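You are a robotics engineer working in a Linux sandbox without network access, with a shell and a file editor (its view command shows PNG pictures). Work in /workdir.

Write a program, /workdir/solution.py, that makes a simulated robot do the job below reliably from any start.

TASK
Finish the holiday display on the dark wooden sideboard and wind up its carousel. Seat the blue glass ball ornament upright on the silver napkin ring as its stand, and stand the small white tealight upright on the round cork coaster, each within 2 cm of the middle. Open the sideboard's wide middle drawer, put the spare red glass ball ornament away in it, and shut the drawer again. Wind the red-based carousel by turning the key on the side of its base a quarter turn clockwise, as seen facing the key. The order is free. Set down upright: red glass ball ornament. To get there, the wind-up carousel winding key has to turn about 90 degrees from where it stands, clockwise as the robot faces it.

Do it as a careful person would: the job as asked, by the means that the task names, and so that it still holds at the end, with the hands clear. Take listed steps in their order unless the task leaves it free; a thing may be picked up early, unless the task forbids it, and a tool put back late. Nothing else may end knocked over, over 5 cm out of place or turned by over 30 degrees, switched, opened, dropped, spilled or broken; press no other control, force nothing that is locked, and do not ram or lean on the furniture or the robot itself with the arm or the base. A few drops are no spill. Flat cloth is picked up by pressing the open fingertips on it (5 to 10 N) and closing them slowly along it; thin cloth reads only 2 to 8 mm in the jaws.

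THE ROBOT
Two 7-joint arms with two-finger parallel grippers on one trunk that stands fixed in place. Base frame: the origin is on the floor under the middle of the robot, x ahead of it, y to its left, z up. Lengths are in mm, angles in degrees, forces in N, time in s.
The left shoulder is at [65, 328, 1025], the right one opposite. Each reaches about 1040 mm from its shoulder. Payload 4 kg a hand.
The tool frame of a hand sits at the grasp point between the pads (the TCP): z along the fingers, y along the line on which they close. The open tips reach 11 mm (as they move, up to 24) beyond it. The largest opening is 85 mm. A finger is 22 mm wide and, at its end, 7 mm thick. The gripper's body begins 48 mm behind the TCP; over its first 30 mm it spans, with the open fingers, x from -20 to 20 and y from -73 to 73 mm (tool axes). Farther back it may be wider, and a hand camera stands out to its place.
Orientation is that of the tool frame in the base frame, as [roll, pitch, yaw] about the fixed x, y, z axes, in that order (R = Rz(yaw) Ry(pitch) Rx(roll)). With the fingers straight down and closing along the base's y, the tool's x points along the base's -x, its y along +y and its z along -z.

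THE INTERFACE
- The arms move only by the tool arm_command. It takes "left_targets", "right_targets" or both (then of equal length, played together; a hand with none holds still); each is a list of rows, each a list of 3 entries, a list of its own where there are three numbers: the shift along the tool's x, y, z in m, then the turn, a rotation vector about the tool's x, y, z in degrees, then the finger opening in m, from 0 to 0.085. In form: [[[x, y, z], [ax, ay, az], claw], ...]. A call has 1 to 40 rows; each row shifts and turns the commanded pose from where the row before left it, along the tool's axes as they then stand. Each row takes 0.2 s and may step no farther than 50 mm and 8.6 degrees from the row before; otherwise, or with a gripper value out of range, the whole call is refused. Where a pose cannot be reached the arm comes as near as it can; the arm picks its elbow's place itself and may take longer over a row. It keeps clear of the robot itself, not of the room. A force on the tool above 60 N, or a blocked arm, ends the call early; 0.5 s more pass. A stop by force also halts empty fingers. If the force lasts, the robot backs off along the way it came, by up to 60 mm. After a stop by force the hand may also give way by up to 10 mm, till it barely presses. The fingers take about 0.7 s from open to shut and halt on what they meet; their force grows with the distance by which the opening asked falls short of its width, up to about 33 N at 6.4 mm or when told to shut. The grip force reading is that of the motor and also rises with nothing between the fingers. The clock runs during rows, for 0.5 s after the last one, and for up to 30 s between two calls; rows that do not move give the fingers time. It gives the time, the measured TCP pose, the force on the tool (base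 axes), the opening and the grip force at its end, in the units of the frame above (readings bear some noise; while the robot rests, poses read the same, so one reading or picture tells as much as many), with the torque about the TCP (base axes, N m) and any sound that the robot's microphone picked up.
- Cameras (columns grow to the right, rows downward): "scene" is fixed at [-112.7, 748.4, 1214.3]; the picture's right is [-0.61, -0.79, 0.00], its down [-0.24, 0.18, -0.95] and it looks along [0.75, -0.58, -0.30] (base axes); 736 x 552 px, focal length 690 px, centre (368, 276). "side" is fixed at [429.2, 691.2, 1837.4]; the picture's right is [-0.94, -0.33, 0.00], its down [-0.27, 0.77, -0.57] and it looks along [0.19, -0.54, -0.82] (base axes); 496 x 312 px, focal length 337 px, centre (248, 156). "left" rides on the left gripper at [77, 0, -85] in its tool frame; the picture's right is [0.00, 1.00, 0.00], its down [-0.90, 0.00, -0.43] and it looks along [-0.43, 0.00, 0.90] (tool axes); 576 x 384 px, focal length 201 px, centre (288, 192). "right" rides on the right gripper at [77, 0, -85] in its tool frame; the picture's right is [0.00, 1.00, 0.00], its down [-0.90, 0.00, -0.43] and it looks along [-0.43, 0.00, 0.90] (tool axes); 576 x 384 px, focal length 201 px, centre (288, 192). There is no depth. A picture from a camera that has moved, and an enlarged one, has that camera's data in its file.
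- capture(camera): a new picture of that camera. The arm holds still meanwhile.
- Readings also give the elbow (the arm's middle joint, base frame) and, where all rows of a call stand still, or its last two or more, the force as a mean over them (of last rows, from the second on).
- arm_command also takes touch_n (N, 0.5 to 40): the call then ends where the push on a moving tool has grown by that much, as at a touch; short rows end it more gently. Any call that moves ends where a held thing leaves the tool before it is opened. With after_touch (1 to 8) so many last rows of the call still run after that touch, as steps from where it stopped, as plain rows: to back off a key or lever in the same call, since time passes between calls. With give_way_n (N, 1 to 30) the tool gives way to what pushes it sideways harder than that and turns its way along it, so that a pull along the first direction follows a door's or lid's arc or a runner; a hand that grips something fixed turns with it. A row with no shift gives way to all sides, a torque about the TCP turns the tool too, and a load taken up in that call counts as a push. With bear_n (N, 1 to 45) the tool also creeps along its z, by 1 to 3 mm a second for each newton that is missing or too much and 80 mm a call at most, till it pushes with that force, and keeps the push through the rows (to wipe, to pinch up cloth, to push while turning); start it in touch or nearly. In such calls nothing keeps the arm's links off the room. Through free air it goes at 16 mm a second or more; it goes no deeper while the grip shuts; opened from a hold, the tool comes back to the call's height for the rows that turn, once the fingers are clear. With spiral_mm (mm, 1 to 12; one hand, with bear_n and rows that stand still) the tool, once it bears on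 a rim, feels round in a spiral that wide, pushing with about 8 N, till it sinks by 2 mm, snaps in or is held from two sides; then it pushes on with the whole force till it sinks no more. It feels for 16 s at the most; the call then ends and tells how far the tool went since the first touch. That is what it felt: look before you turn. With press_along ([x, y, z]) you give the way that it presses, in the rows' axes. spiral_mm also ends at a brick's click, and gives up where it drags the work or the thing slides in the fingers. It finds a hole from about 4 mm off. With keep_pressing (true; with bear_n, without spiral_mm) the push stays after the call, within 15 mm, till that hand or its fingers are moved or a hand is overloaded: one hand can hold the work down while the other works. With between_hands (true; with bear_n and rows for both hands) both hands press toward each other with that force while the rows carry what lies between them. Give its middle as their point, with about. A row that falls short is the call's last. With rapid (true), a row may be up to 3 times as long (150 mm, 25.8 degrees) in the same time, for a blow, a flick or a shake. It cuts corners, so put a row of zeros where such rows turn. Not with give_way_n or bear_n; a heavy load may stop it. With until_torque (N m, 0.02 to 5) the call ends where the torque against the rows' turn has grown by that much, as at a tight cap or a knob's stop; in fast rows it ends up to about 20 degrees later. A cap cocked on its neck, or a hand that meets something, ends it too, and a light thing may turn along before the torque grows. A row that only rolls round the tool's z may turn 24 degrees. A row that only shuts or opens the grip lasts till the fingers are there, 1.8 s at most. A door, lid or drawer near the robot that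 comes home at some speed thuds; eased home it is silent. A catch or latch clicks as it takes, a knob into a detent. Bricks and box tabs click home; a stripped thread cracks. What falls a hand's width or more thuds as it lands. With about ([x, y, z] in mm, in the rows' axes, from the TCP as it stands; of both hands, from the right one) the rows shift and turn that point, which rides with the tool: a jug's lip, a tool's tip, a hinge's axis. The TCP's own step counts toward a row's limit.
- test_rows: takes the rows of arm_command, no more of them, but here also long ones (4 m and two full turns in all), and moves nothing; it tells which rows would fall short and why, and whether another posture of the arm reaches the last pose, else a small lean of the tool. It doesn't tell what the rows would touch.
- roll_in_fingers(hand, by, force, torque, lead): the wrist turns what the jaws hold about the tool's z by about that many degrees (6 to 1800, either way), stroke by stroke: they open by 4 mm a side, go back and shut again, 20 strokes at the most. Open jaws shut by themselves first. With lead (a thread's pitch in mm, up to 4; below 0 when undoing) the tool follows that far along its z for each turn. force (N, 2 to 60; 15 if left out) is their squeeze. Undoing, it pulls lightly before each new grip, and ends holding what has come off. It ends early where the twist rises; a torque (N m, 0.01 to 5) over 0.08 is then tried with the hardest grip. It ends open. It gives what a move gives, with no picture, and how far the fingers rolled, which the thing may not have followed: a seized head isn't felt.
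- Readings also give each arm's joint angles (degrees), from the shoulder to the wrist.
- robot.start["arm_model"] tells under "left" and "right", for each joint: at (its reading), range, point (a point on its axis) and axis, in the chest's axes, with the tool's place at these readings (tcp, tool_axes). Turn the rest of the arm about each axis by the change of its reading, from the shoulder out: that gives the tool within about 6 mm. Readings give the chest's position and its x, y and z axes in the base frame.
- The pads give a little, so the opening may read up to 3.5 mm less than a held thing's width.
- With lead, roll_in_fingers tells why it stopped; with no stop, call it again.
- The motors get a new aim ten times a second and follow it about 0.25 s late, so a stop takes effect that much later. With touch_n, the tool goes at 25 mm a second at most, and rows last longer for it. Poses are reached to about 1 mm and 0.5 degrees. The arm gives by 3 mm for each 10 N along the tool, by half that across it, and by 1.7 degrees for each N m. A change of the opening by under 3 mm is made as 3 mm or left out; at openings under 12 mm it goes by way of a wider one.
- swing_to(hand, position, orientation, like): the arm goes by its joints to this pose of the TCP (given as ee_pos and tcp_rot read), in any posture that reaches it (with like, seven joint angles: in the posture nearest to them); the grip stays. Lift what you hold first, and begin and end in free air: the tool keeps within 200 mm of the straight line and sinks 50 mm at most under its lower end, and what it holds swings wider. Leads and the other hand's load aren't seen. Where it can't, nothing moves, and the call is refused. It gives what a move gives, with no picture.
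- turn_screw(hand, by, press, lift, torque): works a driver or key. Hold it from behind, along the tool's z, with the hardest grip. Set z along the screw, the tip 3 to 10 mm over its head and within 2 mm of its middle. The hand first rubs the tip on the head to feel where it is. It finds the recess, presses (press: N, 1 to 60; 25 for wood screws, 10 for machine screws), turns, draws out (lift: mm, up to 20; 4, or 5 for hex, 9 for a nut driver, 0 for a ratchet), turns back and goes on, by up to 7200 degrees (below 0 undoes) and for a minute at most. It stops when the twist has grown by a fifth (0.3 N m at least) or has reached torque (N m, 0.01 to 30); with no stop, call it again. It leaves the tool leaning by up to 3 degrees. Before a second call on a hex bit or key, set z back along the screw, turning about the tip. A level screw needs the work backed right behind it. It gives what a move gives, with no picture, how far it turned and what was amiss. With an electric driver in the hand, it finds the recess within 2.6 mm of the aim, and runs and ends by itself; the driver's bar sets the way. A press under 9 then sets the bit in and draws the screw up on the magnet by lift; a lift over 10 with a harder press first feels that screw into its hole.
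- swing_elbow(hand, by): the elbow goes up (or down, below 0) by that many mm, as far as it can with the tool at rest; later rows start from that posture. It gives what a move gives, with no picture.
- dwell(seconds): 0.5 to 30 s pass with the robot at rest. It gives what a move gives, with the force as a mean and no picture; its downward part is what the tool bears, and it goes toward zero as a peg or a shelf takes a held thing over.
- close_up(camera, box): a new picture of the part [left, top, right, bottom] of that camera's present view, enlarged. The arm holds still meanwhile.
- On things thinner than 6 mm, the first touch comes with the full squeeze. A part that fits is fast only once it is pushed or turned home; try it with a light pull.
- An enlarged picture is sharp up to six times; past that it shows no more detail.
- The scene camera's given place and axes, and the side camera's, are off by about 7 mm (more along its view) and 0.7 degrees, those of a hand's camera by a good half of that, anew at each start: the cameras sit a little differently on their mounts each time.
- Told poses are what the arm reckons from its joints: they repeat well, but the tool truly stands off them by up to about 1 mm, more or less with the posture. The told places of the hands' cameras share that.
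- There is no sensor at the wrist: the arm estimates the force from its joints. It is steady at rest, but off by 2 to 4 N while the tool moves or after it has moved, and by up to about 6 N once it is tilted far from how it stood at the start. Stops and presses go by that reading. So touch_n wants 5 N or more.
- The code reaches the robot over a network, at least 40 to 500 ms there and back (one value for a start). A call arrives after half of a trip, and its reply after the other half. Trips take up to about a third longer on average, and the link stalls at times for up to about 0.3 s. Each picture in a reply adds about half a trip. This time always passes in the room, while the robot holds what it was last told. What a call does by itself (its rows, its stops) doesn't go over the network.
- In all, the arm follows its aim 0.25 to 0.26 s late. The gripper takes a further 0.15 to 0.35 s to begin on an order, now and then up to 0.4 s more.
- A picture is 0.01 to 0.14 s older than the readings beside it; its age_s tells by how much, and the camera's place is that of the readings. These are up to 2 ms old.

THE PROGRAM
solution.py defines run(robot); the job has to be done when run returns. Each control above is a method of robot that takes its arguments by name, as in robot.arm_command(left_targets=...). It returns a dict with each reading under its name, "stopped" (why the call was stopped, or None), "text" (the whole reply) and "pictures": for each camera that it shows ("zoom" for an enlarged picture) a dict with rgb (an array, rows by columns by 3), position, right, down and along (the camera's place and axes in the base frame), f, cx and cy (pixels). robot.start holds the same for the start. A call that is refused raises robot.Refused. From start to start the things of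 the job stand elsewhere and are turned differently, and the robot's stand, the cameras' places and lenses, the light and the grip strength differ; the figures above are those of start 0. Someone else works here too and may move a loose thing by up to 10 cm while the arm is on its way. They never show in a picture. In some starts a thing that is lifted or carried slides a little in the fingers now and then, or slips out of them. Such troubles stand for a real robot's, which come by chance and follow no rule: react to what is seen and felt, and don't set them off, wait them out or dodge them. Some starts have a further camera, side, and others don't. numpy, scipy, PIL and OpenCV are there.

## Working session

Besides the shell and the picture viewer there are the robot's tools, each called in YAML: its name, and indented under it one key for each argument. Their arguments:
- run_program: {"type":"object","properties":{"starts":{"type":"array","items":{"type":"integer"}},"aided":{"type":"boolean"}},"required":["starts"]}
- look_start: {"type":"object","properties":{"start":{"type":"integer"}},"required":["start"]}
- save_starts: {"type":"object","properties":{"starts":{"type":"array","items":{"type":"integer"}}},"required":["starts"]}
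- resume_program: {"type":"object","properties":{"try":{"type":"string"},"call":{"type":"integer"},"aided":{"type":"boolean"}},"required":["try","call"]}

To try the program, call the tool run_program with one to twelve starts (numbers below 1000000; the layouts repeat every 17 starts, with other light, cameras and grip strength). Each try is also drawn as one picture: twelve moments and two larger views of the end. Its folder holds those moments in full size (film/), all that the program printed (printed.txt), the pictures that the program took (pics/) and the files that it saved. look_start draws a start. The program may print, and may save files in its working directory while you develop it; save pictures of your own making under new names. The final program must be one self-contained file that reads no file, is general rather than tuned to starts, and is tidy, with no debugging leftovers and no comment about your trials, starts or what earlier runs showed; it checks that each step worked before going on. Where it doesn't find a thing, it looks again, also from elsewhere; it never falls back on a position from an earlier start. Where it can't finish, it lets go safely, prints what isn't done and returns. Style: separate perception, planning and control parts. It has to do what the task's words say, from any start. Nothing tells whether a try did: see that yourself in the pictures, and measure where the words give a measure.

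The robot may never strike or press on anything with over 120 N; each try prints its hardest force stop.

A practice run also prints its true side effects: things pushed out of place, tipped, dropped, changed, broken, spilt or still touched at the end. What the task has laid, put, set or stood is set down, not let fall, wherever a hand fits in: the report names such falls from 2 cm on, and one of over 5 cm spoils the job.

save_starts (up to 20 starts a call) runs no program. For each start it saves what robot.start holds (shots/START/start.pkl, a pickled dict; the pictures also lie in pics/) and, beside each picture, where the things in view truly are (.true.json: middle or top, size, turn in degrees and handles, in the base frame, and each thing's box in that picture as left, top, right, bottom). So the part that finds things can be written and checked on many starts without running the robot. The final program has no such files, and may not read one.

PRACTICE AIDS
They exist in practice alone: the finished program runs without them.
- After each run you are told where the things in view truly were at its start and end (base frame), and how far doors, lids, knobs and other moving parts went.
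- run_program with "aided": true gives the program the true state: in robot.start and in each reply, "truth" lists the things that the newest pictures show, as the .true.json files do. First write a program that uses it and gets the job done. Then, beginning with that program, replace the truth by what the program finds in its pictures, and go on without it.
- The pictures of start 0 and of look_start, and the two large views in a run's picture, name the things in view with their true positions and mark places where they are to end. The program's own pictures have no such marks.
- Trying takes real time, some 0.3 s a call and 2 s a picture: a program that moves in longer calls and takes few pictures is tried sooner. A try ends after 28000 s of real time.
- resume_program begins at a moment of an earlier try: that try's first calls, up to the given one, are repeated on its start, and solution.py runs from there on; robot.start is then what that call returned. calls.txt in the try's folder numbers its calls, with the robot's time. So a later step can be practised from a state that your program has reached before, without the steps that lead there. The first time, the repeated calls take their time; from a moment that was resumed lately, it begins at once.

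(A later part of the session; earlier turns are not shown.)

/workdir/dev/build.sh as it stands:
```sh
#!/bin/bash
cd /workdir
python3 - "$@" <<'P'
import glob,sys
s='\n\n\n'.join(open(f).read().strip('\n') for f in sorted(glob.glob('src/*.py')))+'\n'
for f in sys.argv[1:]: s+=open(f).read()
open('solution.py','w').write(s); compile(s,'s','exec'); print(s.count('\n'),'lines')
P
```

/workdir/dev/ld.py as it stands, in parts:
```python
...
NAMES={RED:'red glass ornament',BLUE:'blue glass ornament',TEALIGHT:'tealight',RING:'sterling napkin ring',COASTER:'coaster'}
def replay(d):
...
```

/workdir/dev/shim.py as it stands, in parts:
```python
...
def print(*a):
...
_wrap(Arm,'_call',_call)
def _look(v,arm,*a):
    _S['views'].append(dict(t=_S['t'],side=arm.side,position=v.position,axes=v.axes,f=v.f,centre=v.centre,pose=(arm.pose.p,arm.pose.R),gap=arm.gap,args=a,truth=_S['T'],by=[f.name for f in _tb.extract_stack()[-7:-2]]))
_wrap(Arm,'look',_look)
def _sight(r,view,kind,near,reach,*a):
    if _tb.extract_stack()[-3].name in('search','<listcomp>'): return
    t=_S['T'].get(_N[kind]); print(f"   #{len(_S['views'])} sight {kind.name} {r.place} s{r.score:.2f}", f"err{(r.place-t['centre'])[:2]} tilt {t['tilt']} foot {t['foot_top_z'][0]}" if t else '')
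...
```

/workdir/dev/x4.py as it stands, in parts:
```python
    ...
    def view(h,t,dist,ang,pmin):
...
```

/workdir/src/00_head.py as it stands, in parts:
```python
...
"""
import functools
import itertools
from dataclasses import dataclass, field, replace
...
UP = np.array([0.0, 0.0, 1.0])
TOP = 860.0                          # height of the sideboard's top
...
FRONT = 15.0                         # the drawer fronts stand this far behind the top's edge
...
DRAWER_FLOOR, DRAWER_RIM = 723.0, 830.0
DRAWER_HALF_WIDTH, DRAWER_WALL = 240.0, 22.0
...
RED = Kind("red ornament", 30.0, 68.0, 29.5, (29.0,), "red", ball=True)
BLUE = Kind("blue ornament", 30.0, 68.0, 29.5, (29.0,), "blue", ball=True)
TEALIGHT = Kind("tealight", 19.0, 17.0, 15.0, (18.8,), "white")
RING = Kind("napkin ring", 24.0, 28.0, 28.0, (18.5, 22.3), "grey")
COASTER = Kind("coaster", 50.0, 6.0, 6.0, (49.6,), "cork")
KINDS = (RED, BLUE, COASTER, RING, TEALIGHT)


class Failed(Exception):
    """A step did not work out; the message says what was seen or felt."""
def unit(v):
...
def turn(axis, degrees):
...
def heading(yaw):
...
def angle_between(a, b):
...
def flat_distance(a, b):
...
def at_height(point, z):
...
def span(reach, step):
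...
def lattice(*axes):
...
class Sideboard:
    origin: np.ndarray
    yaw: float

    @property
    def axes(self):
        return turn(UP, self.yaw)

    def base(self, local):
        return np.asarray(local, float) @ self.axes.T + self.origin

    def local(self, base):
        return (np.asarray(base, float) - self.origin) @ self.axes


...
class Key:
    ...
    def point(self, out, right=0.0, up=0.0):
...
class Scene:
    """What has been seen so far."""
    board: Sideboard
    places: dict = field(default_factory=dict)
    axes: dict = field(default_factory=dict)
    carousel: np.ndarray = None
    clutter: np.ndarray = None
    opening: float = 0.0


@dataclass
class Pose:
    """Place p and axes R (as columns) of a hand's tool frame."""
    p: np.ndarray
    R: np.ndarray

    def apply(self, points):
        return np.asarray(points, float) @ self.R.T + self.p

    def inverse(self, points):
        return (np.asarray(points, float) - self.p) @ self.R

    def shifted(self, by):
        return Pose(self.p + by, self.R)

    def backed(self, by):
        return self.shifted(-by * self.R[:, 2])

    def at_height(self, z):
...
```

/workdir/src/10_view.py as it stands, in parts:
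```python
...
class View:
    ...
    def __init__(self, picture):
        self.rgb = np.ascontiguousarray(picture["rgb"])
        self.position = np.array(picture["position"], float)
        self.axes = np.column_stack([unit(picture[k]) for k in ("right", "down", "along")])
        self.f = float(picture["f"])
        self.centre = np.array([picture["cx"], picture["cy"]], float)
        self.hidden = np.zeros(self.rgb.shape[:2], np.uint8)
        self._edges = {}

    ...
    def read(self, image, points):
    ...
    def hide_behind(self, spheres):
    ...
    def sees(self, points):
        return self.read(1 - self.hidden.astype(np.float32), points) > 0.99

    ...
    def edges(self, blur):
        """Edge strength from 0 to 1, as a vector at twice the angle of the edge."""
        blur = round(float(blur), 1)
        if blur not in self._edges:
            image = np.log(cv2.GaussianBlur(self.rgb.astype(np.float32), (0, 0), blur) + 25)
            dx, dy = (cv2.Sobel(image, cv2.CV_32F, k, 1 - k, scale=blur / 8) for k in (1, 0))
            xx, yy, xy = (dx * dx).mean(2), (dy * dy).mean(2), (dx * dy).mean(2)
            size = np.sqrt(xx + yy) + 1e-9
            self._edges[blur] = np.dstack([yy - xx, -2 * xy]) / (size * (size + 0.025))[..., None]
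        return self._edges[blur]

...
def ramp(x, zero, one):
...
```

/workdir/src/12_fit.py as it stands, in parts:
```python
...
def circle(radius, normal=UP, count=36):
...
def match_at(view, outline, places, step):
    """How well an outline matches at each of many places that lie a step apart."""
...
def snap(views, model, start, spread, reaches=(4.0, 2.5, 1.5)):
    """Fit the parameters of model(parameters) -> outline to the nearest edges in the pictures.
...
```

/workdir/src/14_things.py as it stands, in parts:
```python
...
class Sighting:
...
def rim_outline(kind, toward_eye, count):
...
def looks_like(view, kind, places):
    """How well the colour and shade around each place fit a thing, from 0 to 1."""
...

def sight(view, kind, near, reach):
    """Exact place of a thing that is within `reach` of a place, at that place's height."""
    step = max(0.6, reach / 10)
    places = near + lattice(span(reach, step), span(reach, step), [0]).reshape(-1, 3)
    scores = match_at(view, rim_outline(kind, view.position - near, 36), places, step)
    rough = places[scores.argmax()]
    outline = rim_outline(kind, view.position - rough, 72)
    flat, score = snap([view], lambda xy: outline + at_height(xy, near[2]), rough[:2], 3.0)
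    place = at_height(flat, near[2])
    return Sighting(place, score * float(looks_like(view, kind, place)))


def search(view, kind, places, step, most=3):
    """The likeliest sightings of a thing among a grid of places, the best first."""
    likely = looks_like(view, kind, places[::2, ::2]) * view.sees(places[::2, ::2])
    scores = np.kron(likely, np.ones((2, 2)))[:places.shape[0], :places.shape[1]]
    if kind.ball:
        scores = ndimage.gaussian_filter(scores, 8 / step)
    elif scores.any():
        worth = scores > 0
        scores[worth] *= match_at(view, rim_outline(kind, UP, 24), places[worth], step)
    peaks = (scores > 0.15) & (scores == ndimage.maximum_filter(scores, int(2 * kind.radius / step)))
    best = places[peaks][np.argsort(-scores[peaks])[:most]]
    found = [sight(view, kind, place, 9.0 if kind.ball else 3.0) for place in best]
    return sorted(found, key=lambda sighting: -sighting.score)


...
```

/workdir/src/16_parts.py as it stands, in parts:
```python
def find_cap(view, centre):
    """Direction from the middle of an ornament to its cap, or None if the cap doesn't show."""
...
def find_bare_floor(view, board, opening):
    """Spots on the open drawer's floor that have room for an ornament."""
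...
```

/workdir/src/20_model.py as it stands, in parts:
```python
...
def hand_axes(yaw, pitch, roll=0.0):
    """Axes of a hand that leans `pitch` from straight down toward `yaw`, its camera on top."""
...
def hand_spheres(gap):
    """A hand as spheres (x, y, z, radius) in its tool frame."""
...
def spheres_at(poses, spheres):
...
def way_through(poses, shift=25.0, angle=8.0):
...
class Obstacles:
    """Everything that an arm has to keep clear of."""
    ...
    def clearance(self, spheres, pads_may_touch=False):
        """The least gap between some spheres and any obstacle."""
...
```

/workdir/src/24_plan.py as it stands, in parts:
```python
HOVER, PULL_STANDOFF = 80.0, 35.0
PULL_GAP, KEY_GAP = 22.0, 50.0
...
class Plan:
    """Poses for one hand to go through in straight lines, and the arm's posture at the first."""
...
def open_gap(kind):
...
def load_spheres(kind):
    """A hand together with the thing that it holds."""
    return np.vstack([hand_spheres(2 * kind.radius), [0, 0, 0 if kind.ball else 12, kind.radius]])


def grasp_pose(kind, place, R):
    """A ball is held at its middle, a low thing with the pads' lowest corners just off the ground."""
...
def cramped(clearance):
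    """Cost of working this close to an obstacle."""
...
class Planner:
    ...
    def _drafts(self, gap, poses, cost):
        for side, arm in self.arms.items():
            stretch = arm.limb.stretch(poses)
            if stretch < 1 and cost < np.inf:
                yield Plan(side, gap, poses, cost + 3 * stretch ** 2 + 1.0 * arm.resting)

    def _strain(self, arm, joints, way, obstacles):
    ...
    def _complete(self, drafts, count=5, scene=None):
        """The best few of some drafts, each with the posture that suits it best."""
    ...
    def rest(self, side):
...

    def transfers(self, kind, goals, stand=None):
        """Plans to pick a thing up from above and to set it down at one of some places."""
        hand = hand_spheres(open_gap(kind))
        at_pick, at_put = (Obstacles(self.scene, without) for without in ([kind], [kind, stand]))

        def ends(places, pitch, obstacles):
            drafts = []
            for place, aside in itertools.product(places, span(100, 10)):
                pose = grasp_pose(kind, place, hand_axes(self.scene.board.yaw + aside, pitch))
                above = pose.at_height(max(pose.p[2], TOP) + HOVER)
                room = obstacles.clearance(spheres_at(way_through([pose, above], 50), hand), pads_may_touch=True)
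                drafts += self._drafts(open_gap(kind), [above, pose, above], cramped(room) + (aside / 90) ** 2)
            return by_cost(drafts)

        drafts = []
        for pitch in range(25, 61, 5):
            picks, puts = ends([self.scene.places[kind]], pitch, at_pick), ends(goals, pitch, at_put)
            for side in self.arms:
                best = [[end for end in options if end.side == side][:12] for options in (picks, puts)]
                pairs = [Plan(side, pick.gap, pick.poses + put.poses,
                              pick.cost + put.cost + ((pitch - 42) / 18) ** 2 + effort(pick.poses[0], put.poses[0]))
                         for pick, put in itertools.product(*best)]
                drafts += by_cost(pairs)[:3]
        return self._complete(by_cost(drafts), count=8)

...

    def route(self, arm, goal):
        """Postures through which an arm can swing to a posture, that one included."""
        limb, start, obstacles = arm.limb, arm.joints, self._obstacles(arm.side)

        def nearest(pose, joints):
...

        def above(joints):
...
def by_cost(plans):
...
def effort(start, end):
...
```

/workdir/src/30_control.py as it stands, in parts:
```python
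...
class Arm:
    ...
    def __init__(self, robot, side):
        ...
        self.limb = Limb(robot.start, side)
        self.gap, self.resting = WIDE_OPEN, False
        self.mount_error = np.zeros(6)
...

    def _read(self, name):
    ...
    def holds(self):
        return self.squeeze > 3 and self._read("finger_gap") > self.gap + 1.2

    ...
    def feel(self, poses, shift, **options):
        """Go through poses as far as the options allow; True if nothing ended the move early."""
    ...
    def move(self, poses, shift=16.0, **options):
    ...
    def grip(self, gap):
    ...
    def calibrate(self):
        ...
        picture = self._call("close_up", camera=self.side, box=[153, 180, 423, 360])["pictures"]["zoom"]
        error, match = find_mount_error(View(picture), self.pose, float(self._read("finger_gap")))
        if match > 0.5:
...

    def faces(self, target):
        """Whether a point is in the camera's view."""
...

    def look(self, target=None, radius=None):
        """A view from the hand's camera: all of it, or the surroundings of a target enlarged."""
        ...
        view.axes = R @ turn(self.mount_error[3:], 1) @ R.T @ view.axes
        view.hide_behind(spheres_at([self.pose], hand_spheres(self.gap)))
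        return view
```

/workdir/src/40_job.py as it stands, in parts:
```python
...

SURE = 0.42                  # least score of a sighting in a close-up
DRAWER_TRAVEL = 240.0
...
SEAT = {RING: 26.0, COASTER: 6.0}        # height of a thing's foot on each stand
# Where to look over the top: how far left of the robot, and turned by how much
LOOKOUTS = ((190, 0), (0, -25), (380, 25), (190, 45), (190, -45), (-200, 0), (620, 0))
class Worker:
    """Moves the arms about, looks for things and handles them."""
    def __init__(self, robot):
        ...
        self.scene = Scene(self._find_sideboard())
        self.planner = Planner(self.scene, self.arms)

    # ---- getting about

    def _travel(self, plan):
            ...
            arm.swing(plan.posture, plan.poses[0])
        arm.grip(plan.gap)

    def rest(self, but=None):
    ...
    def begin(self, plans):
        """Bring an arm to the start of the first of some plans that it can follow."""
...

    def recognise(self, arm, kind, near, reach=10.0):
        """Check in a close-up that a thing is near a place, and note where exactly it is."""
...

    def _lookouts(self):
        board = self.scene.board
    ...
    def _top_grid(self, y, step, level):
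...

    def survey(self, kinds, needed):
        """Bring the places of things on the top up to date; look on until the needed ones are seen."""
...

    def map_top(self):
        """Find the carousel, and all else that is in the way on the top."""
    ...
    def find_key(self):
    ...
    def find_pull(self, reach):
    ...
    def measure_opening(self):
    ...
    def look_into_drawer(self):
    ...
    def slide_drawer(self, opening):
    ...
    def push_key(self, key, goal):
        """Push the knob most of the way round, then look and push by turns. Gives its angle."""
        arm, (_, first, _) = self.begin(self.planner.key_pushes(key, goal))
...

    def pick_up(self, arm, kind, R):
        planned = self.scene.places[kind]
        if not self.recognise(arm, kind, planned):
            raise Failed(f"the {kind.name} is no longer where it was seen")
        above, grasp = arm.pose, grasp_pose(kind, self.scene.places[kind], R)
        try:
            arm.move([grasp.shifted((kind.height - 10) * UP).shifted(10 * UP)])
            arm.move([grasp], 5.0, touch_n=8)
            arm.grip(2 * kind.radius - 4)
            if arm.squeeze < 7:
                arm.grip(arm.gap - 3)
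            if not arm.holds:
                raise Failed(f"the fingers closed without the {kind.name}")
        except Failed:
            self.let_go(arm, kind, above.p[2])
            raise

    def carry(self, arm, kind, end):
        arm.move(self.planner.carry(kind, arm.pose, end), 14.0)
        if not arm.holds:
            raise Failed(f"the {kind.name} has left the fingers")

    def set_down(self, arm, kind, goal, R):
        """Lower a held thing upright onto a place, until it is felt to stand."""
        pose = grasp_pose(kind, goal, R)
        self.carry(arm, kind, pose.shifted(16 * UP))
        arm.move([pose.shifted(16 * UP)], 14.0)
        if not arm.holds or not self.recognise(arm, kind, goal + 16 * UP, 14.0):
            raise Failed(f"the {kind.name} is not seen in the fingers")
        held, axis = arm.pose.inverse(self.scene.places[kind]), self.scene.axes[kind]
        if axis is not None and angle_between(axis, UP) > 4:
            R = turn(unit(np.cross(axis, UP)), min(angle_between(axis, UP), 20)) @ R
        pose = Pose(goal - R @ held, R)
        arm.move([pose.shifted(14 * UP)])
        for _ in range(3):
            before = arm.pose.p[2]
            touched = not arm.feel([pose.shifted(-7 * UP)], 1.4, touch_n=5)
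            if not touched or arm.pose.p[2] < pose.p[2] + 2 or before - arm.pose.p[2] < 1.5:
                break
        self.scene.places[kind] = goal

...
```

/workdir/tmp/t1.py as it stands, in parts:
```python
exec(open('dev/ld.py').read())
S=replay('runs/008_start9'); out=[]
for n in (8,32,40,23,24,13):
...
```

View /workdir/tmp/a.png

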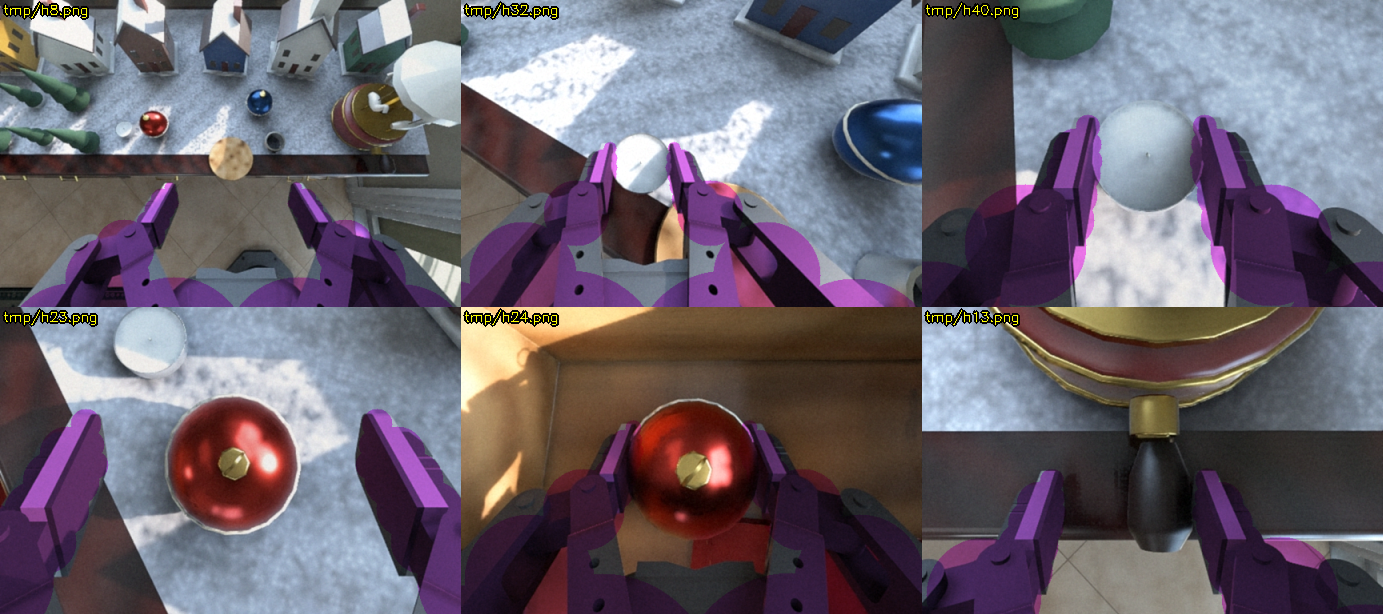

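```bash
cd /workdir && python3 - <<'E'
import re
p='src/10_view.py'; s=open(p).read()
s=s.replace('''            self._edges[blur] = np.dstack([yy - xx, -2 * xy]) / (size * (size + 0.025))[..., None]
''','''            weight = (1 - self.hidden) / (size * (size + 0.025))
            self._edges[blur] = np.dstack([yy - xx, -2 * xy]) * weight[..., None]
''')
s=s.replace('self.hidden = np.zeros(self.rgb.shape[:2], np.uint8)','self.hidden = np.zeros(self.rgb.shape[:2], np.float32)')
s=s.replace('return self.read(1 - self.hidden.astype(np.float32), points) > 0.99','return self.read(1 - self.hidden, points) > 0.99')
open(p,'w').write(s)
E
cat > tmp/t2.py <<'E'
exec(open('dev/ld.py').read())
rng=np.random.default_rng(0)
def parts(view,kind,near,reach):
    step = max(0.6, reach / 10)
    places = near + lattice(span(reach, step), span(reach, step), [0]).reshape(-1, 3)
    scores = match_at(view, rim_outline(kind, view.position - near, 36), places, step)
    rough = places[scores.argmax()]
    outline = rim_outline(kind, view.position - rough, 72)
    flat, score = snap([view], lambda xy: outline + at_height(xy, near[2]), rough[:2], 3.0)
    place = at_height(flat, near[2]); sh=view.sees(outline[:,0]+place).mean()
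    return score/max(sh,.3),sh,float(looks_like(view,kind,place))
P={k:[] for k in KINDS};N={k:[] for k in KINDS}
for d in ('runs/008_start0','runs/008_start8','runs/008_start9'):
    S=replay(d)
    for e in S['views']:
        if 'recognise' not in e['by']: continue
        near,rad=e['args']; v=e['view']
        for k in KINDS:
            t=e['truth'].get(NAMES[k])
            if abs(rad-1.5*k.radius-25)<.1 and t and flat_distance(t['centre'],near)<12 and t['tilt']<5:
                P[k].append((*parts(v,k,near,10),e['n'],int(d[-1])))
                for a in rng.uniform(0,360,2):
                    q=near+heading(a)*(k.radius+rng.uniform(5,20))
                    N[k].append((*parts(v,k,q,10),e['n'],int(d[-1])))
np.set_printoptions(precision=2)
for k in KINDS:
    print(k.name); a=np.array(P[k]); print(a[np.argsort(a[:,0])[:5]]); print(' lowest colour',a[np.argsort(a[:,2])[:3]].tolist()); a=np.array(N[k]); print(a[np.argsort(-a[:,0])[:5]])
E
python3 tmp/t2.py
```

```text
red ornament
[[ 0.67  0.64  1.   24.    9.  ]
 [ 0.68  0.68  1.   24.    8.  ]
 [ 0.68  1.    1.   18.    9.  ]
 [ 0.75  0.71  1.   24.    0.  ]
 [ 0.77  1.    1.    3.    9.  ]]
 lowest colour [[0.8129775781527928, 1.0, 1.0, 3.0, 0.0], [0.8214778961838327, 1.0, 1.0, 18.0, 0.0], [0.7905988762317503, 1.0, 1.0, 23.0, 0.0]]
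[[ 0.27  0.32  0.   24.    9.  ]
 [ 0.21  0.56  0.   23.    9.  ]
 [ 0.2   0.54  0.   23.    8.  ]
 [ 0.17  1.    0.   18.    0.  ]
 [ 0.16  0.69  0.   23.    8.  ]]
blue ornament
[[ 0.68  1.    1.   19.    9.  ]
 [ 0.69  1.    1.   90.    8.  ]
 [ 0.69  1.    1.   89.    8.  ]
 [ 0.71  1.    1.   19.    0.  ]
 [ 0.73  1.    1.   27.    8.  ]]
 lowest colour [[0.7869536404060524, 1.0, 0.8759850263595581, 42.0, 0.0], [0.7641468261173178, 1.0, 0.9639230370521545, 49.0, 9.0], [0.7874859770678895, 1.0, 0.9959694743156433, 19.0, 8.0]]
[[ 0.19  1.    0.   27.    8.  ]
 [ 0.17  0.4   0.   40.    0.  ]
 [ 0.17  0.85  0.   86.    8.  ]
 [ 0.15  1.    0.   35.    0.  ]
 [ 0.15  0.99  0.   89.    8.  ]]
coaster
[[ 0.56  0.39  0.   39.    9.  ]
 [ 0.57  0.35  0.   32.    9.  ]
 [ 0.64  1.    1.   32.    0.  ]
 [ 0.71  1.    1.   20.    9.  ]
 [ 0.73  1.    1.    5.    0.  ]]
 lowest colour [[0.5723638380454563, 0.3472222222222222, 0.0, 32.0, 9.0], [0.5609111738276209, 0.3888888888888889, 0.0, 39.0, 9.0], [0.7288896995267202, 1.0, 1.0, 5.0, 0.0]]
[[ 0.19  1.    0.11 91.    8.  ]
 [ 0.17  1.    0.   20.    8.  ]
 [ 0.15  1.    0.12  5.    9.  ]
 [ 0.15  1.    0.   33.    8.  ]
 [ 0.14  1.    0.    5.    8.  ]]
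napkin ring
[[ 0.55  1.    1.   29.    8.  ]
 [ 0.56  1.    1.   34.    8.  ]
 [ 0.56  1.    1.   21.    0.  ]
 [ 0.57  1.    1.   79.    8.  ]
 [ 0.58  1.    1.    6.    8.  ]]
 lowest colour [[0.652016945740606, 1.0, 1.0, 6.0, 0.0], [0.5608196737250222, 1.0, 1.0, 21.0, 0.0], [0.6594200050957407, 1.0, 1.0, 29.0, 0.0]]
[[ 0.19  1.    1.   29.    0.  ]
 [ 0.13  0.74  1.   36.    9.  ]
 [ 0.12  1.    0.42 21.    9.  ]
 [ 0.12  0.49  1.   39.    0.  ]
 [ 0.12  1.    0.   29.    9.  ]]
tealight
[[ 0.43  0.67  0.7  40.    9.  ]
 [ 0.46  1.    1.    7.    9.  ]
 [ 0.5   1.    1.   22.    9.  ]
 [ 0.5   1.    1.   44.    9.  ]
 [ 0.51  1.    1.   38.    9.  ]]
 lowest colour [[0.4345787486468217, 0.6666666666666666, 0.7030788064002991, 40.0, 9.0], [0.5632957373095748, 0.6388888888888888, 0.7190027832984924, 33.0, 9.0], [0.6223758467072557, 1.0, 1.0, 7.0, 0.0]]
[[ 0.22  0.42  1.   40.    9.  ]
 [ 0.19  0.57  0.   33.    9.  ]
 [ 0.18  1.    0.96 37.    0.  ]
 [ 0.18  1.    0.57 31.    0.  ]
 [ 0.17  0.83  1.   33.    9.  ]]
```

```bash
cd /workdir && python3 - <<'E'
def sub(p,a,b):
    s=open(p).read(); assert s.count(a)==1,(p,a,s.count(a)); open(p,'w').write(s.replace(a,b))
def between(p,a,b,new):
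    s=open(p).read(); i=s.index(a); j=s.index(b,i) if b else len(s); open(p,'w').write(s[:i]+new+s[j:])

p='src/00_head.py'
sub(p,'import functools\n','import contextlib\nimport functools\n')
sub(p,'''KINDS = (RED, BLUE, COASTER, RING, TEALIGHT)
''','''KINDS = (RED, BLUE, COASTER, RING, TEALIGHT)
SEAT = {RING: 22.0, COASTER: 6.0}        # height of a thing's foot on each stand
''')
sub(p,'''    opening: float = 0.0

''','''    opening: float = 0.0

    def seat(self, kind, stand):
        """The place of a thing that sits in the middle of a stand."""
        return at_height(self.places[stand], TOP + SEAT[stand] + kind.level)

    def ground(self, point):
        return TOP if self.board.local(point)[0] > 0 else DRAWER_FLOOR

    def resting_place(self, kind, point):
        """The place of a thing that has come to rest over a point."""
        raised = (kind not in SEAT and COASTER in self.places
                  and flat_distance(point, self.places[COASTER]) < COASTER.radius)
        return at_height(point, self.ground(point) + raised * SEAT[COASTER] + kind.level)

    def stands_at(self, kind, place, off_middle=10.0, off_upright=12.0):
        return (np.linalg.norm(self.places[kind] - place) < off_middle and self.axes[kind] is not None
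                and angle_between(self.axes[kind], UP) < off_upright)

''')

p='src/14_things.py'
between(p,'def sight(','def search(','''def sight(view, kind, near, reach):
    """Exact place of a thing's rims within `reach` of a place, at that place's height."""
    step = max(0.6, reach / 10)
    places = near + lattice(span(reach, step), span(reach, step), [0]).reshape(-1, 3)
    scores = match_at(view, rim_outline(kind, view.position - near, 36), places, step)
    rough = places[scores.argmax()]
    outline = rim_outline(kind, view.position - rough, 72)
    found, match = snap([view], lambda xy_size: xy_size[2] * outline + at_height(xy_size, near[2]),
                        [*rough[:2], 1.0], np.array([3.0, 3.0, 0.01]))
    place = at_height(found, near[2])
    return Sighting(place, match / max(view.sees(outline[:, 0] + place).mean(), 0.4))


''')
sub(p,'''    found = [sight(view, kind, place, 9.0 if kind.ball else 3.0) for place in best]
    return sorted(found, key=lambda sighting: -sighting.score)
''','''    found = [sight(view, kind, place, 9.0 if kind.ball else 3.0) for place in best]
    return [Sighting(seen.place, seen.score * looks_like(view, kind, seen.place)) for seen in found]
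''')
sub(p,'among a grid of places, the best first.','among a grid of places.')

p='src/24_plan.py'
sub(p,'HOVER, PULL_STANDOFF = 80.0, 35.0','HOVER, LIFT, PULL_STANDOFF = 80.0, 16.0, 35.0')
sub(p,'''        for side, arm in self.arms.items():
            stretch = arm.limb.stretch(poses)
            if stretch < 1 and cost < np.inf:
                yield Plan(side, gap, poses, cost + 3 * stretch ** 2 + 1.0 * arm.resting)
''','''        for arm in [arm for arm in self.arms.values() if arm.load] or self.arms.values():
            stretch = arm.limb.stretch(poses)
            if stretch < 1 and cost < np.inf:
                yield Plan(arm.side, gap, poses, cost + 3 * stretch ** 2 + 1.0 * arm.resting)
''')
between(p,'    def transfers(','    def route(','''    def _descents(self, kind, places, pitch, obstacles):
        """Drafts to come straight down to a thing at one of some places, the cheapest first."""
        hand, drafts = hand_spheres(open_gap(kind)), []
        for place, aside in itertools.product(places, span(100, 10)):
            pose = grasp_pose(kind, place, hand_axes(self.scene.board.yaw + aside, pitch))
            above = pose.at_height(max(pose.p[2], TOP) + HOVER)
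            room = obstacles.clearance(spheres_at(way_through([pose, above], 50), hand), pads_may_touch=True)
            drafts += self._drafts(open_gap(kind), [above, pose, above], cramped(room) + (aside / 90) ** 2)
        return by_cost(drafts)

    def transfers(self, kind, goals, stand=None):
        """Plans to pick a thing up from above and to set it down at one of some places."""
        at_pick, at_put = (Obstacles(self.scene, without) for without in ([kind], [kind, stand]))
        drafts = []
        for pitch in range(25, 61, 5):
            picks = self._descents(kind, [self.scene.places[kind]], pitch, at_pick)
            puts = self._descents(kind, goals, pitch, at_put)
            for side in self.arms:
                best = [[end for end in options if end.side == side][:12] for options in (picks, puts)]
                pairs = [Plan(side, pick.gap, pick.poses + put.poses,
                              pick.cost + put.cost + ((pitch - 42) / 18) ** 2 + effort(pick.poses[0], put.poses[0]))
                         for pick, put in itertools.product(*best)]
                drafts += by_cost(pairs)[:3]
        return self._complete(by_cost(drafts), count=8)

    def deliveries(self, kind, stand, R):
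        """Plans to set a held thing on a stand, the hand leaning as with the axes R."""
        return self._complete(self._descents(kind, [self.scene.seat(kind, stand)], angle_between(R[:, 2], -UP),
                                             Obstacles(self.scene, [kind, stand])))

    def carry(self, kind, start, end):
        """The lowest way, up, across and down, that takes a held thing clear of everything."""
        obstacles, load = Obstacles(self.scene, without=(kind,)), load_spheres(kind)
        lowest = max(start.p[2], end.p[2])
        ways = [[start.at_height(z), end.at_height(z)] for z in np.arange(lowest, max(lowest, TOP) + 150, 6)]
        rooms = np.array([obstacles.clearance(spheres_at(way_through(way, 15), load)) for way in ways])
        return ways[np.argmax(np.minimum(rooms, 10))] + [end]

    def peek(self, arm, stand, over):
        """A pose near `over` from which the camera sees enough of a stand past the thing in the hand."""
        obstacles, load = Obstacles(self.scene, without=(arm.load,)), load_spheres(arm.load)
        rim = self.scene.places[stand] + circle(stand.rims[0], UP, 24)[:, 0]

        def cost(pose):
            rays, centres = unit(pose.inverse(rim) - EYE), load[:, :3] - EYE
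            behind = np.linalg.norm(np.cross(rays[:, None], centres), axis=2) < 1.1 * load[:, 3] + 2
            hidden = (behind & (rays @ centres.T > 30)).any(axis=1) | (rays[:, 2] < 0.7)
            return (30 * ramp(hidden.mean(), 0.3, 0.7) + 8 * ramp(self.scene.board.local(pose.p)[0], 50, 0)
                    + 60 * ramp(obstacles.clearance(spheres_at([pose], load)), 8, -4)
                    + 30 * arm.limb.stretch([pose]) ** 8
                    + (flat_distance(arm.pose.p, pose.p) + 3 * np.linalg.norm(pose.p - over.p)) / 100)

        return min((over.shifted(offset + rise * UP) for radius in (25, 40, 55, 70, 90) for rise in (0, 50)
                    for offset in circle(radius, UP, 18)[:, 0]), key=cost)

''')
sub(p,'''    return np.vstack([hand_spheres(2 * kind.radius), [0, 0, 0 if kind.ball else 12, kind.radius]])''',
'''    return np.vstack([hand_spheres(2 * kind.radius), [0, 0, 0 if kind.ball else 15, kind.radius]])''')

p='src/30_control.py'
sub(p,'self.gap, self.resting = WIDE_OPEN, False','self.gap, self.load, self.resting = WIDE_OPEN, None, False')
sub(p,'def look(self, target=None, radius=None):','def look(self, target=None, radius=None, at_load=False):')
sub(p,'''        view.hide_behind(spheres_at([self.pose], hand_spheres(self.gap)))
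''','''        hand = load_spheres(self.load) if self.load and not at_load else hand_spheres(self.opening)
        view.hide_behind(spheres_at([self.pose], hand))
''')
sub(p,'''    @property
    def squeeze(self):''','''    @property
    def opening(self):
        return float(self._read("finger_gap"))

    @property
    def squeeze(self):''')
sub(p,'self._read("finger_gap") > self.gap + 1.2','self.opening > self.gap + 1.2')
sub(p,'self.pose, float(self._read("finger_gap")))','self.pose, self.opening)')

p='src/40_job.py'
between(p,'SURE = 0.42','# Where to look','''SURE = 0.36                  # least score of a sighting in a close-up
DRAWER_TRAVEL = 240.0
QUARTER_TURN = 90.0
ATTEMPTS = 4
''')
sub(p,'''        arm.grip(plan.gap)
''','''        if not arm.load:
            arm.grip(plan.gap)
''')
sub(p,'''        self.planner = Planner(self.scene, self.arms)
''','''        self.planner = Planner(self.scene, self.arms)
        self.on_top = list(KINDS)
''')
between(p,'    def recognise(','    def _lookouts(','''    def recognise(self, arm, kind, near, reach=10.0, anew=False):
        """Check in a close-up that a thing is near a place, and note where exactly it is."""
        if not arm.faces(near):
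            return False
        view = arm.look(near, 1.5 * kind.radius + 25, at_load=kind is arm.load)
        seen = sight(view, kind, near, reach)
        if seen.score * (looks_like(view, kind, seen.place) if anew else 1) < SURE:
            return False
        self.scene.places[kind] = seen.place
        self.scene.axes[kind] = find_cap(view, seen.place) if kind.ball else UP
        return True

    def still_there(self, arm, kind):
        return kind in self.scene.places and self.recognise(arm, kind, self.scene.places[kind])

''')
between(p,'    def survey(','    def map_top(','''    def survey(self, needed):
        """Bring the places of the things on the top up to date; look on until the needed ones are seen."""
        scene = self.scene
        missing = [kind for kind in self.on_top if all(arm.load is not kind for arm in self.arms.values())]
        for arm, y in self._lookouts():
            missing = [kind for kind in missing if not self.still_there(arm, kind)]
            if RING in missing and BLUE not in missing + [arm.load] and scene.places[BLUE][2] > TOP + BLUE.level + 15:
                missing.remove(RING)
            tiles = [arm.look(scene.board.base([160, y + side, TOP]), 165) for side in (-140, 140) if missing]
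            for kind in list(missing):
                found = [seen for tile in tiles for seen in search(tile, kind, self._top_grid(y, 2, kind.level), 2)
                         if RING in missing or flat_distance(seen.place, scene.places[RING]) > RING.radius]
                found.sort(key=lambda seen: -seen.score)
                if any(self.recognise(arm, kind, scene.resting_place(kind, seen.place), anew=True)
                       for seen in found[:3]):
                    missing.remove(kind)
            if not set(missing) & set(needed):
                return
        raise Failed("not found: " + ", ".join(kind.name for kind in missing if kind in needed))

''')
sub(p,'then look and push by turns. Gives its angle."""','then look and push by turns."""')
between(p,'    def pick_up(',None,'''    def pick_up(self, arm, kind, R):
        """Come down on a thing in stages, seeing at each that it is still there, and grip it."""
        for height in (None, kind.height, kind.height / 2, 0):
            if height is not None:
                arm.move([grasp_pose(kind, self.scene.places[kind], R).shifted(height * UP)], 5.0, touch_n=8)
            if not self.still_there(arm, kind):
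                raise Failed(f"the {kind.name} is no longer where it was seen")
        arm.grip(2 * kind.radius - 4)
        if arm.squeeze < 7:
            arm.grip(arm.gap - 3)
        if not arm.holds:
            raise Failed(f"the fingers closed without the {kind.name}")
        arm.load = kind

    def carry(self, arm, end):
        arm.move(self.planner.carry(arm.load, arm.pose, end), 14.0)
        if not arm.holds:
            raise Failed(f"the {arm.load.name} has left the fingers")

    def approach(self, arm, stand, put):
        """Carry a thing up to its stand, and follow that if it has been moved. Gives the hand's axes."""
        for _ in range(ATTEMPTS):
            self.carry(arm, self.planner.peek(arm, stand, put.shifted(LIFT * UP)))
            if self.still_there(arm, stand):
                return put.R
            self.survey([stand])
            _, (_, put, _) = self.begin(self.planner.deliveries(arm.load, stand, put.R))
        raise Failed(f"the {stand.name} is no longer where it was seen")

    def lower(self, arm):
        """Lower a held thing until it is felt to stand: it meets something twice at one height."""
        kind, pose = arm.load, arm.pose
        lowest = grasp_pose(kind, (self.scene.ground(pose.p) + kind.level - 5) * UP, pose.R).p[2]
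        for _ in range(ATTEMPTS):
            before = arm.pose.p[2]
            if arm.feel([pose.at_height(max(lowest, before - 45))], 1.4, touch_n=5) or before - arm.pose.p[2] < 2.5:
                break

    def set_down(self, arm, goal, R):
        """Set a held thing upright on a place, allowing for how it is seen to sit in the fingers."""
        kind, pose = arm.load, grasp_pose(arm.load, goal, R)
        self.carry(arm, pose.shifted(LIFT * UP))
        if self.recognise(arm, kind, goal + LIFT * UP, 14.0):
            held, axis = arm.pose.inverse(self.scene.places[kind]), self.scene.axes[kind]
            if axis is not None and angle_between(axis, UP) > 4:
                R = turn(unit(np.cross(axis, UP)), min(angle_between(axis, UP), 20)) @ R
            pose = Pose(goal - R @ held, R)
            arm.move([pose.shifted(LIFT * UP)])
        self.lower(arm)
        self.scene.places[kind] = goal if arm.pose.p[2] > pose.p[2] - 14 else self.scene.resting_place(kind, goal)

    def let_go(self, arm, kind):
        arm.grip(open_gap(kind))
        arm.load = None
        arm.move([arm.pose.at_height(max(TOP + kind.level + HOVER + 10, arm.pose.p[2] + 20))])

    def transfer(self, kind, goals, stand=None):
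        """Move a thing to one of some places. If that fails on the way, put it back."""
        arm, (_, pick, _, _, put, _) = self.begin(self.planner.transfers(kind, goals, stand))
        try:
            self.pick_up(arm, kind, pick.R)
            R = self.approach(arm, stand, put) if stand else put.R
            goal = self.scene.seat(kind, stand) if stand else min(goals, key=lambda at: flat_distance(at, put.p))
            self.set_down(arm, goal, R)
        except Failed:
            if arm.load and arm.holds:
                with contextlib.suppress(Failed):
                    self.carry(arm, pick.shifted(LIFT * UP))
                self.lower(arm)
            raise
        finally:
            self.let_go(arm, kind)
        if not (self.still_there(arm, kind) and self.scene.stands_at(kind, goal)):
            raise Failed(f"the {kind.name} does not stand upright where it should")


class Job:
    """The steps of the task. Each one checks its own result and may be tried again."""

    def __init__(self, robot):
        self.worker = Worker(robot)
        self.scene = self.worker.scene
        self.key_goal = None

    def get_bearings(self):
        self.worker.rest()
        with contextlib.suppress(Failed):
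            self.worker.survey(KINDS)
        self.worker.map_top()
        self.scene.board.origin = at_height(self.worker.find_pull(30), 0)

    def wind_carousel(self):
        key = self.worker.find_key()
        if self.key_goal is None:
            self.key_goal = key.angle + QUARTER_TURN
        if not 60 < self.key_goal < 135:
            raise Failed("the key stands where a finger cannot push it round")
        self.worker.push_key(key, self.key_goal)
        short = self.key_goal - self.worker.find_key().angle
        if abs(short) > 10:
            raise Failed(f"the key is {abs(short):.0f} degrees off its quarter turn")

    def stow_red(self):
        if self.scene.opening < DRAWER_TRAVEL - 30:
            self.worker.slide_drawer(DRAWER_TRAVEL)
            if self.worker.measure_opening() < DRAWER_TRAVEL - 30:
                raise Failed("the drawer did not open far enough")
        _, view = self.worker.look_into_drawer()
        spots = find_bare_floor(view, self.scene.board, self.scene.opening)
        if not len(spots):
            raise Failed("no room was seen in the drawer")
        self.worker.survey([RED])
        middle = (FRONT + DRAWER_WALL - self.scene.opening) / 2
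        ranks = np.abs(self.scene.board.local(spots)[:, 0] - middle) + flat_distance(spots, self.scene.places[RED]) / 8
        self.worker.transfer(RED, list(spots[np.argsort(ranks)[:6]] + RED.level * UP))
        self.worker.on_top.remove(RED)
        del self.scene.places[RED]

    def shut_drawer(self):
        if self.scene.opening > 4:
            self.worker.slide_drawer(0)
        if self.worker.measure_opening() > 4:
            raise Failed(f"the drawer stands {self.scene.opening:.0f} mm open")

    def stand_on(self, kind, stand):
        self.worker.survey([kind, stand])
        if not self.scene.stands_at(kind, self.scene.seat(kind, stand)):
            self.worker.transfer(kind, [self.scene.seat(kind, stand)], stand)

    def do(self):
        display = [("stand the tealight on the coaster", lambda: self.stand_on(TEALIGHT, COASTER)),
                   ("seat the blue ornament on the ring", lambda: self.stand_on(BLUE, RING))]
        steps = [("wind the carousel", self.wind_carousel),
                 ("put the red ornament into the drawer", self.stow_red),
                 ("shut the drawer", self.shut_drawer),
                 *display, *display,        # the second time round, this checks that it all still stands
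                 ("take the hands clear", self.worker.rest)]
        if attempt("find the way about the sideboard", self.get_bearings):
            return {name: attempt(name, step) for name, step in steps}
        return {name: False for name, _ in steps}


def attempt(name, step):
    for _ in range(ATTEMPTS):
        try:
            step()
            return True
        except Failed as failure:
            print(f"While trying to {name}: {failure}.")
    return False


def run(robot):
    try:
        undone = [name for name, done in Job(robot).do().items() if not done]
    except Failed as failure:
        undone = [f"the whole job, as {failure}"]
    print("Not done: " + "; ".join(undone) + "." if undone else "The job is done.")
''')
sub('dev/shim.py','def _look(v,arm,*a):','def _look(v,arm,*a,**k):')
sub('dev/shim.py','gap=arm.gap,args=a','gap=arm.gap,realgap=arm.opening,load=arm.load and arm.load.name,args=a')
sub('dev/shim.py',"if _tb.extract_stack()[-3].name in('search','<listcomp>'): return","if _tb.extract_stack()[-3].name!='recognise': return")
E
cat > dev/ed.py <<'E'
def sub(p,a,b):
    s=open(p).read(); assert s.count(a)==1,(p,a,s.count(a)); open(p,'w').write(s.replace(a,b))
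def between(p,a,b,new):
    s=open(p).read(); i=s.index(a); j=s.index(b,i) if b else len(s); open(p,'w').write(s[:i]+new+s[j:])
E
sed -i 's/^    step = max(0.6, reach \/ 10)$/    r=sight(view,kind,near,reach); return r.score,0,float(looks_like(view,kind,r.place))/' tmp/t2.py; python3 tmp/t2.py; dev/build.sh dev/shim.py
```

```text
red ornament
[[ 0.64  0.    1.   24.    8.  ]
 [ 0.73  0.    1.   18.    9.  ]
 [ 0.75  0.    1.   24.    9.  ]
 [ 0.79  0.    1.   24.    0.  ]
 [ 0.81  0.    1.    3.    8.  ]]
 lowest colour [[0.8075208346429742, 0.0, 1.0, 3.0, 0.0], [0.8194274373398726, 0.0, 1.0, 18.0, 0.0], [0.8162213111464983, 0.0, 1.0, 23.0, 0.0]]
[[ 0.23  0.    0.   23.    8.  ]
 [ 0.23  0.    0.   23.    9.  ]
 [ 0.22  0.    0.   24.    9.  ]
 [ 0.17  0.    0.   23.    8.  ]
 [ 0.16  0.    0.   18.    0.  ]]
blue ornament
[[ 0.68  0.    1.   19.    9.  ]
 [ 0.72  0.    1.   32.    8.  ]
 [ 0.74  0.    1.   77.    8.  ]
 [ 0.76  0.    1.   90.    8.  ]
 [ 0.77  0.    1.   27.    0.  ]]
 lowest colour [[0.8061035748464528, 0.0, 0.8946532011032104, 42.0, 0.0], [0.791080377392406, 0.0, 0.918324887752533, 19.0, 8.0], [0.7727340701732318, 0.0, 0.9976297616958618, 49.0, 9.0]]
[[ 0.18  0.    0.   89.    8.  ]
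 [ 0.17  0.    0.   27.    8.  ]
 [ 0.17  0.    0.    4.    9.  ]
 [ 0.17  0.    0.   86.    8.  ]
 [ 0.16  0.    0.   35.    0.  ]]
coaster
[[ 0.51  0.    0.   32.    9.  ]
 [ 0.55  0.    0.   39.    9.  ]
 [ 0.64  0.    1.   32.    0.  ]
 [ 0.72  0.    1.   20.    9.  ]
 [ 0.73  0.    1.   28.    9.  ]]
 lowest colour [[0.5056966780819638, 0.0, 0.0, 32.0, 9.0], [0.5480379876273647, 0.0, 0.0, 39.0, 9.0], [0.7353122556502621, 0.0, 1.0, 5.0, 0.0]]
[[ 0.21  0.    0.11 91.    8.  ]
 [ 0.17  0.    0.   33.    8.  ]
 [ 0.16  0.    0.   20.    8.  ]
 [ 0.16  0.    0.12  5.    9.  ]
 [ 0.15  0.    0.    5.    8.  ]]
napkin ring
[[ 0.56  0.    1.   34.    8.  ]
 [ 0.57  0.    1.   29.    8.  ]
 [ 0.57  0.    1.   21.    0.  ]
 [ 0.59  0.    1.    6.    8.  ]
 [ 0.59  0.    1.   79.    8.  ]]
 lowest colour [[0.6671267741304713, 0.0, 1.0, 6.0, 0.0], [0.5699009977741293, 0.0, 1.0, 21.0, 0.0], [0.665748870424778, 0.0, 1.0, 29.0, 0.0]]
[[ 0.16  0.    1.   29.    0.  ]
 [ 0.13  0.    0.45 21.    9.  ]
 [ 0.13  0.    1.   46.    9.  ]
 [ 0.13  0.    0.   29.    9.  ]
 [ 0.13  0.    1.   43.    9.  ]]
tealight
[[ 0.47  0.    1.    7.    9.  ]
 [ 0.5   0.    1.   22.    9.  ]
 [ 0.5   0.    1.   44.    9.  ]
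 [ 0.52  0.    1.   37.    9.  ]
 [ 0.53  0.    1.   30.    9.  ]]
 lowest colour [[0.5516804303861669, 0.0, 0.5022475123405457, 40.0, 9.0], [0.55514408287819, 0.0, 0.6904599070549011, 33.0, 9.0], [0.6421823564408733, 0.0, 1.0, 7.0, 0.0]]
[[ 0.25  0.    1.   40.    9.  ]
 [ 0.23  0.    0.11  7.    8.  ]
 [ 0.2   0.    0.97 37.    0.  ]
 [ 0.2   0.    1.   22.    9.  ]
 [ 0.2   0.    0.4  44.    9.  ]]
1570 lines
```

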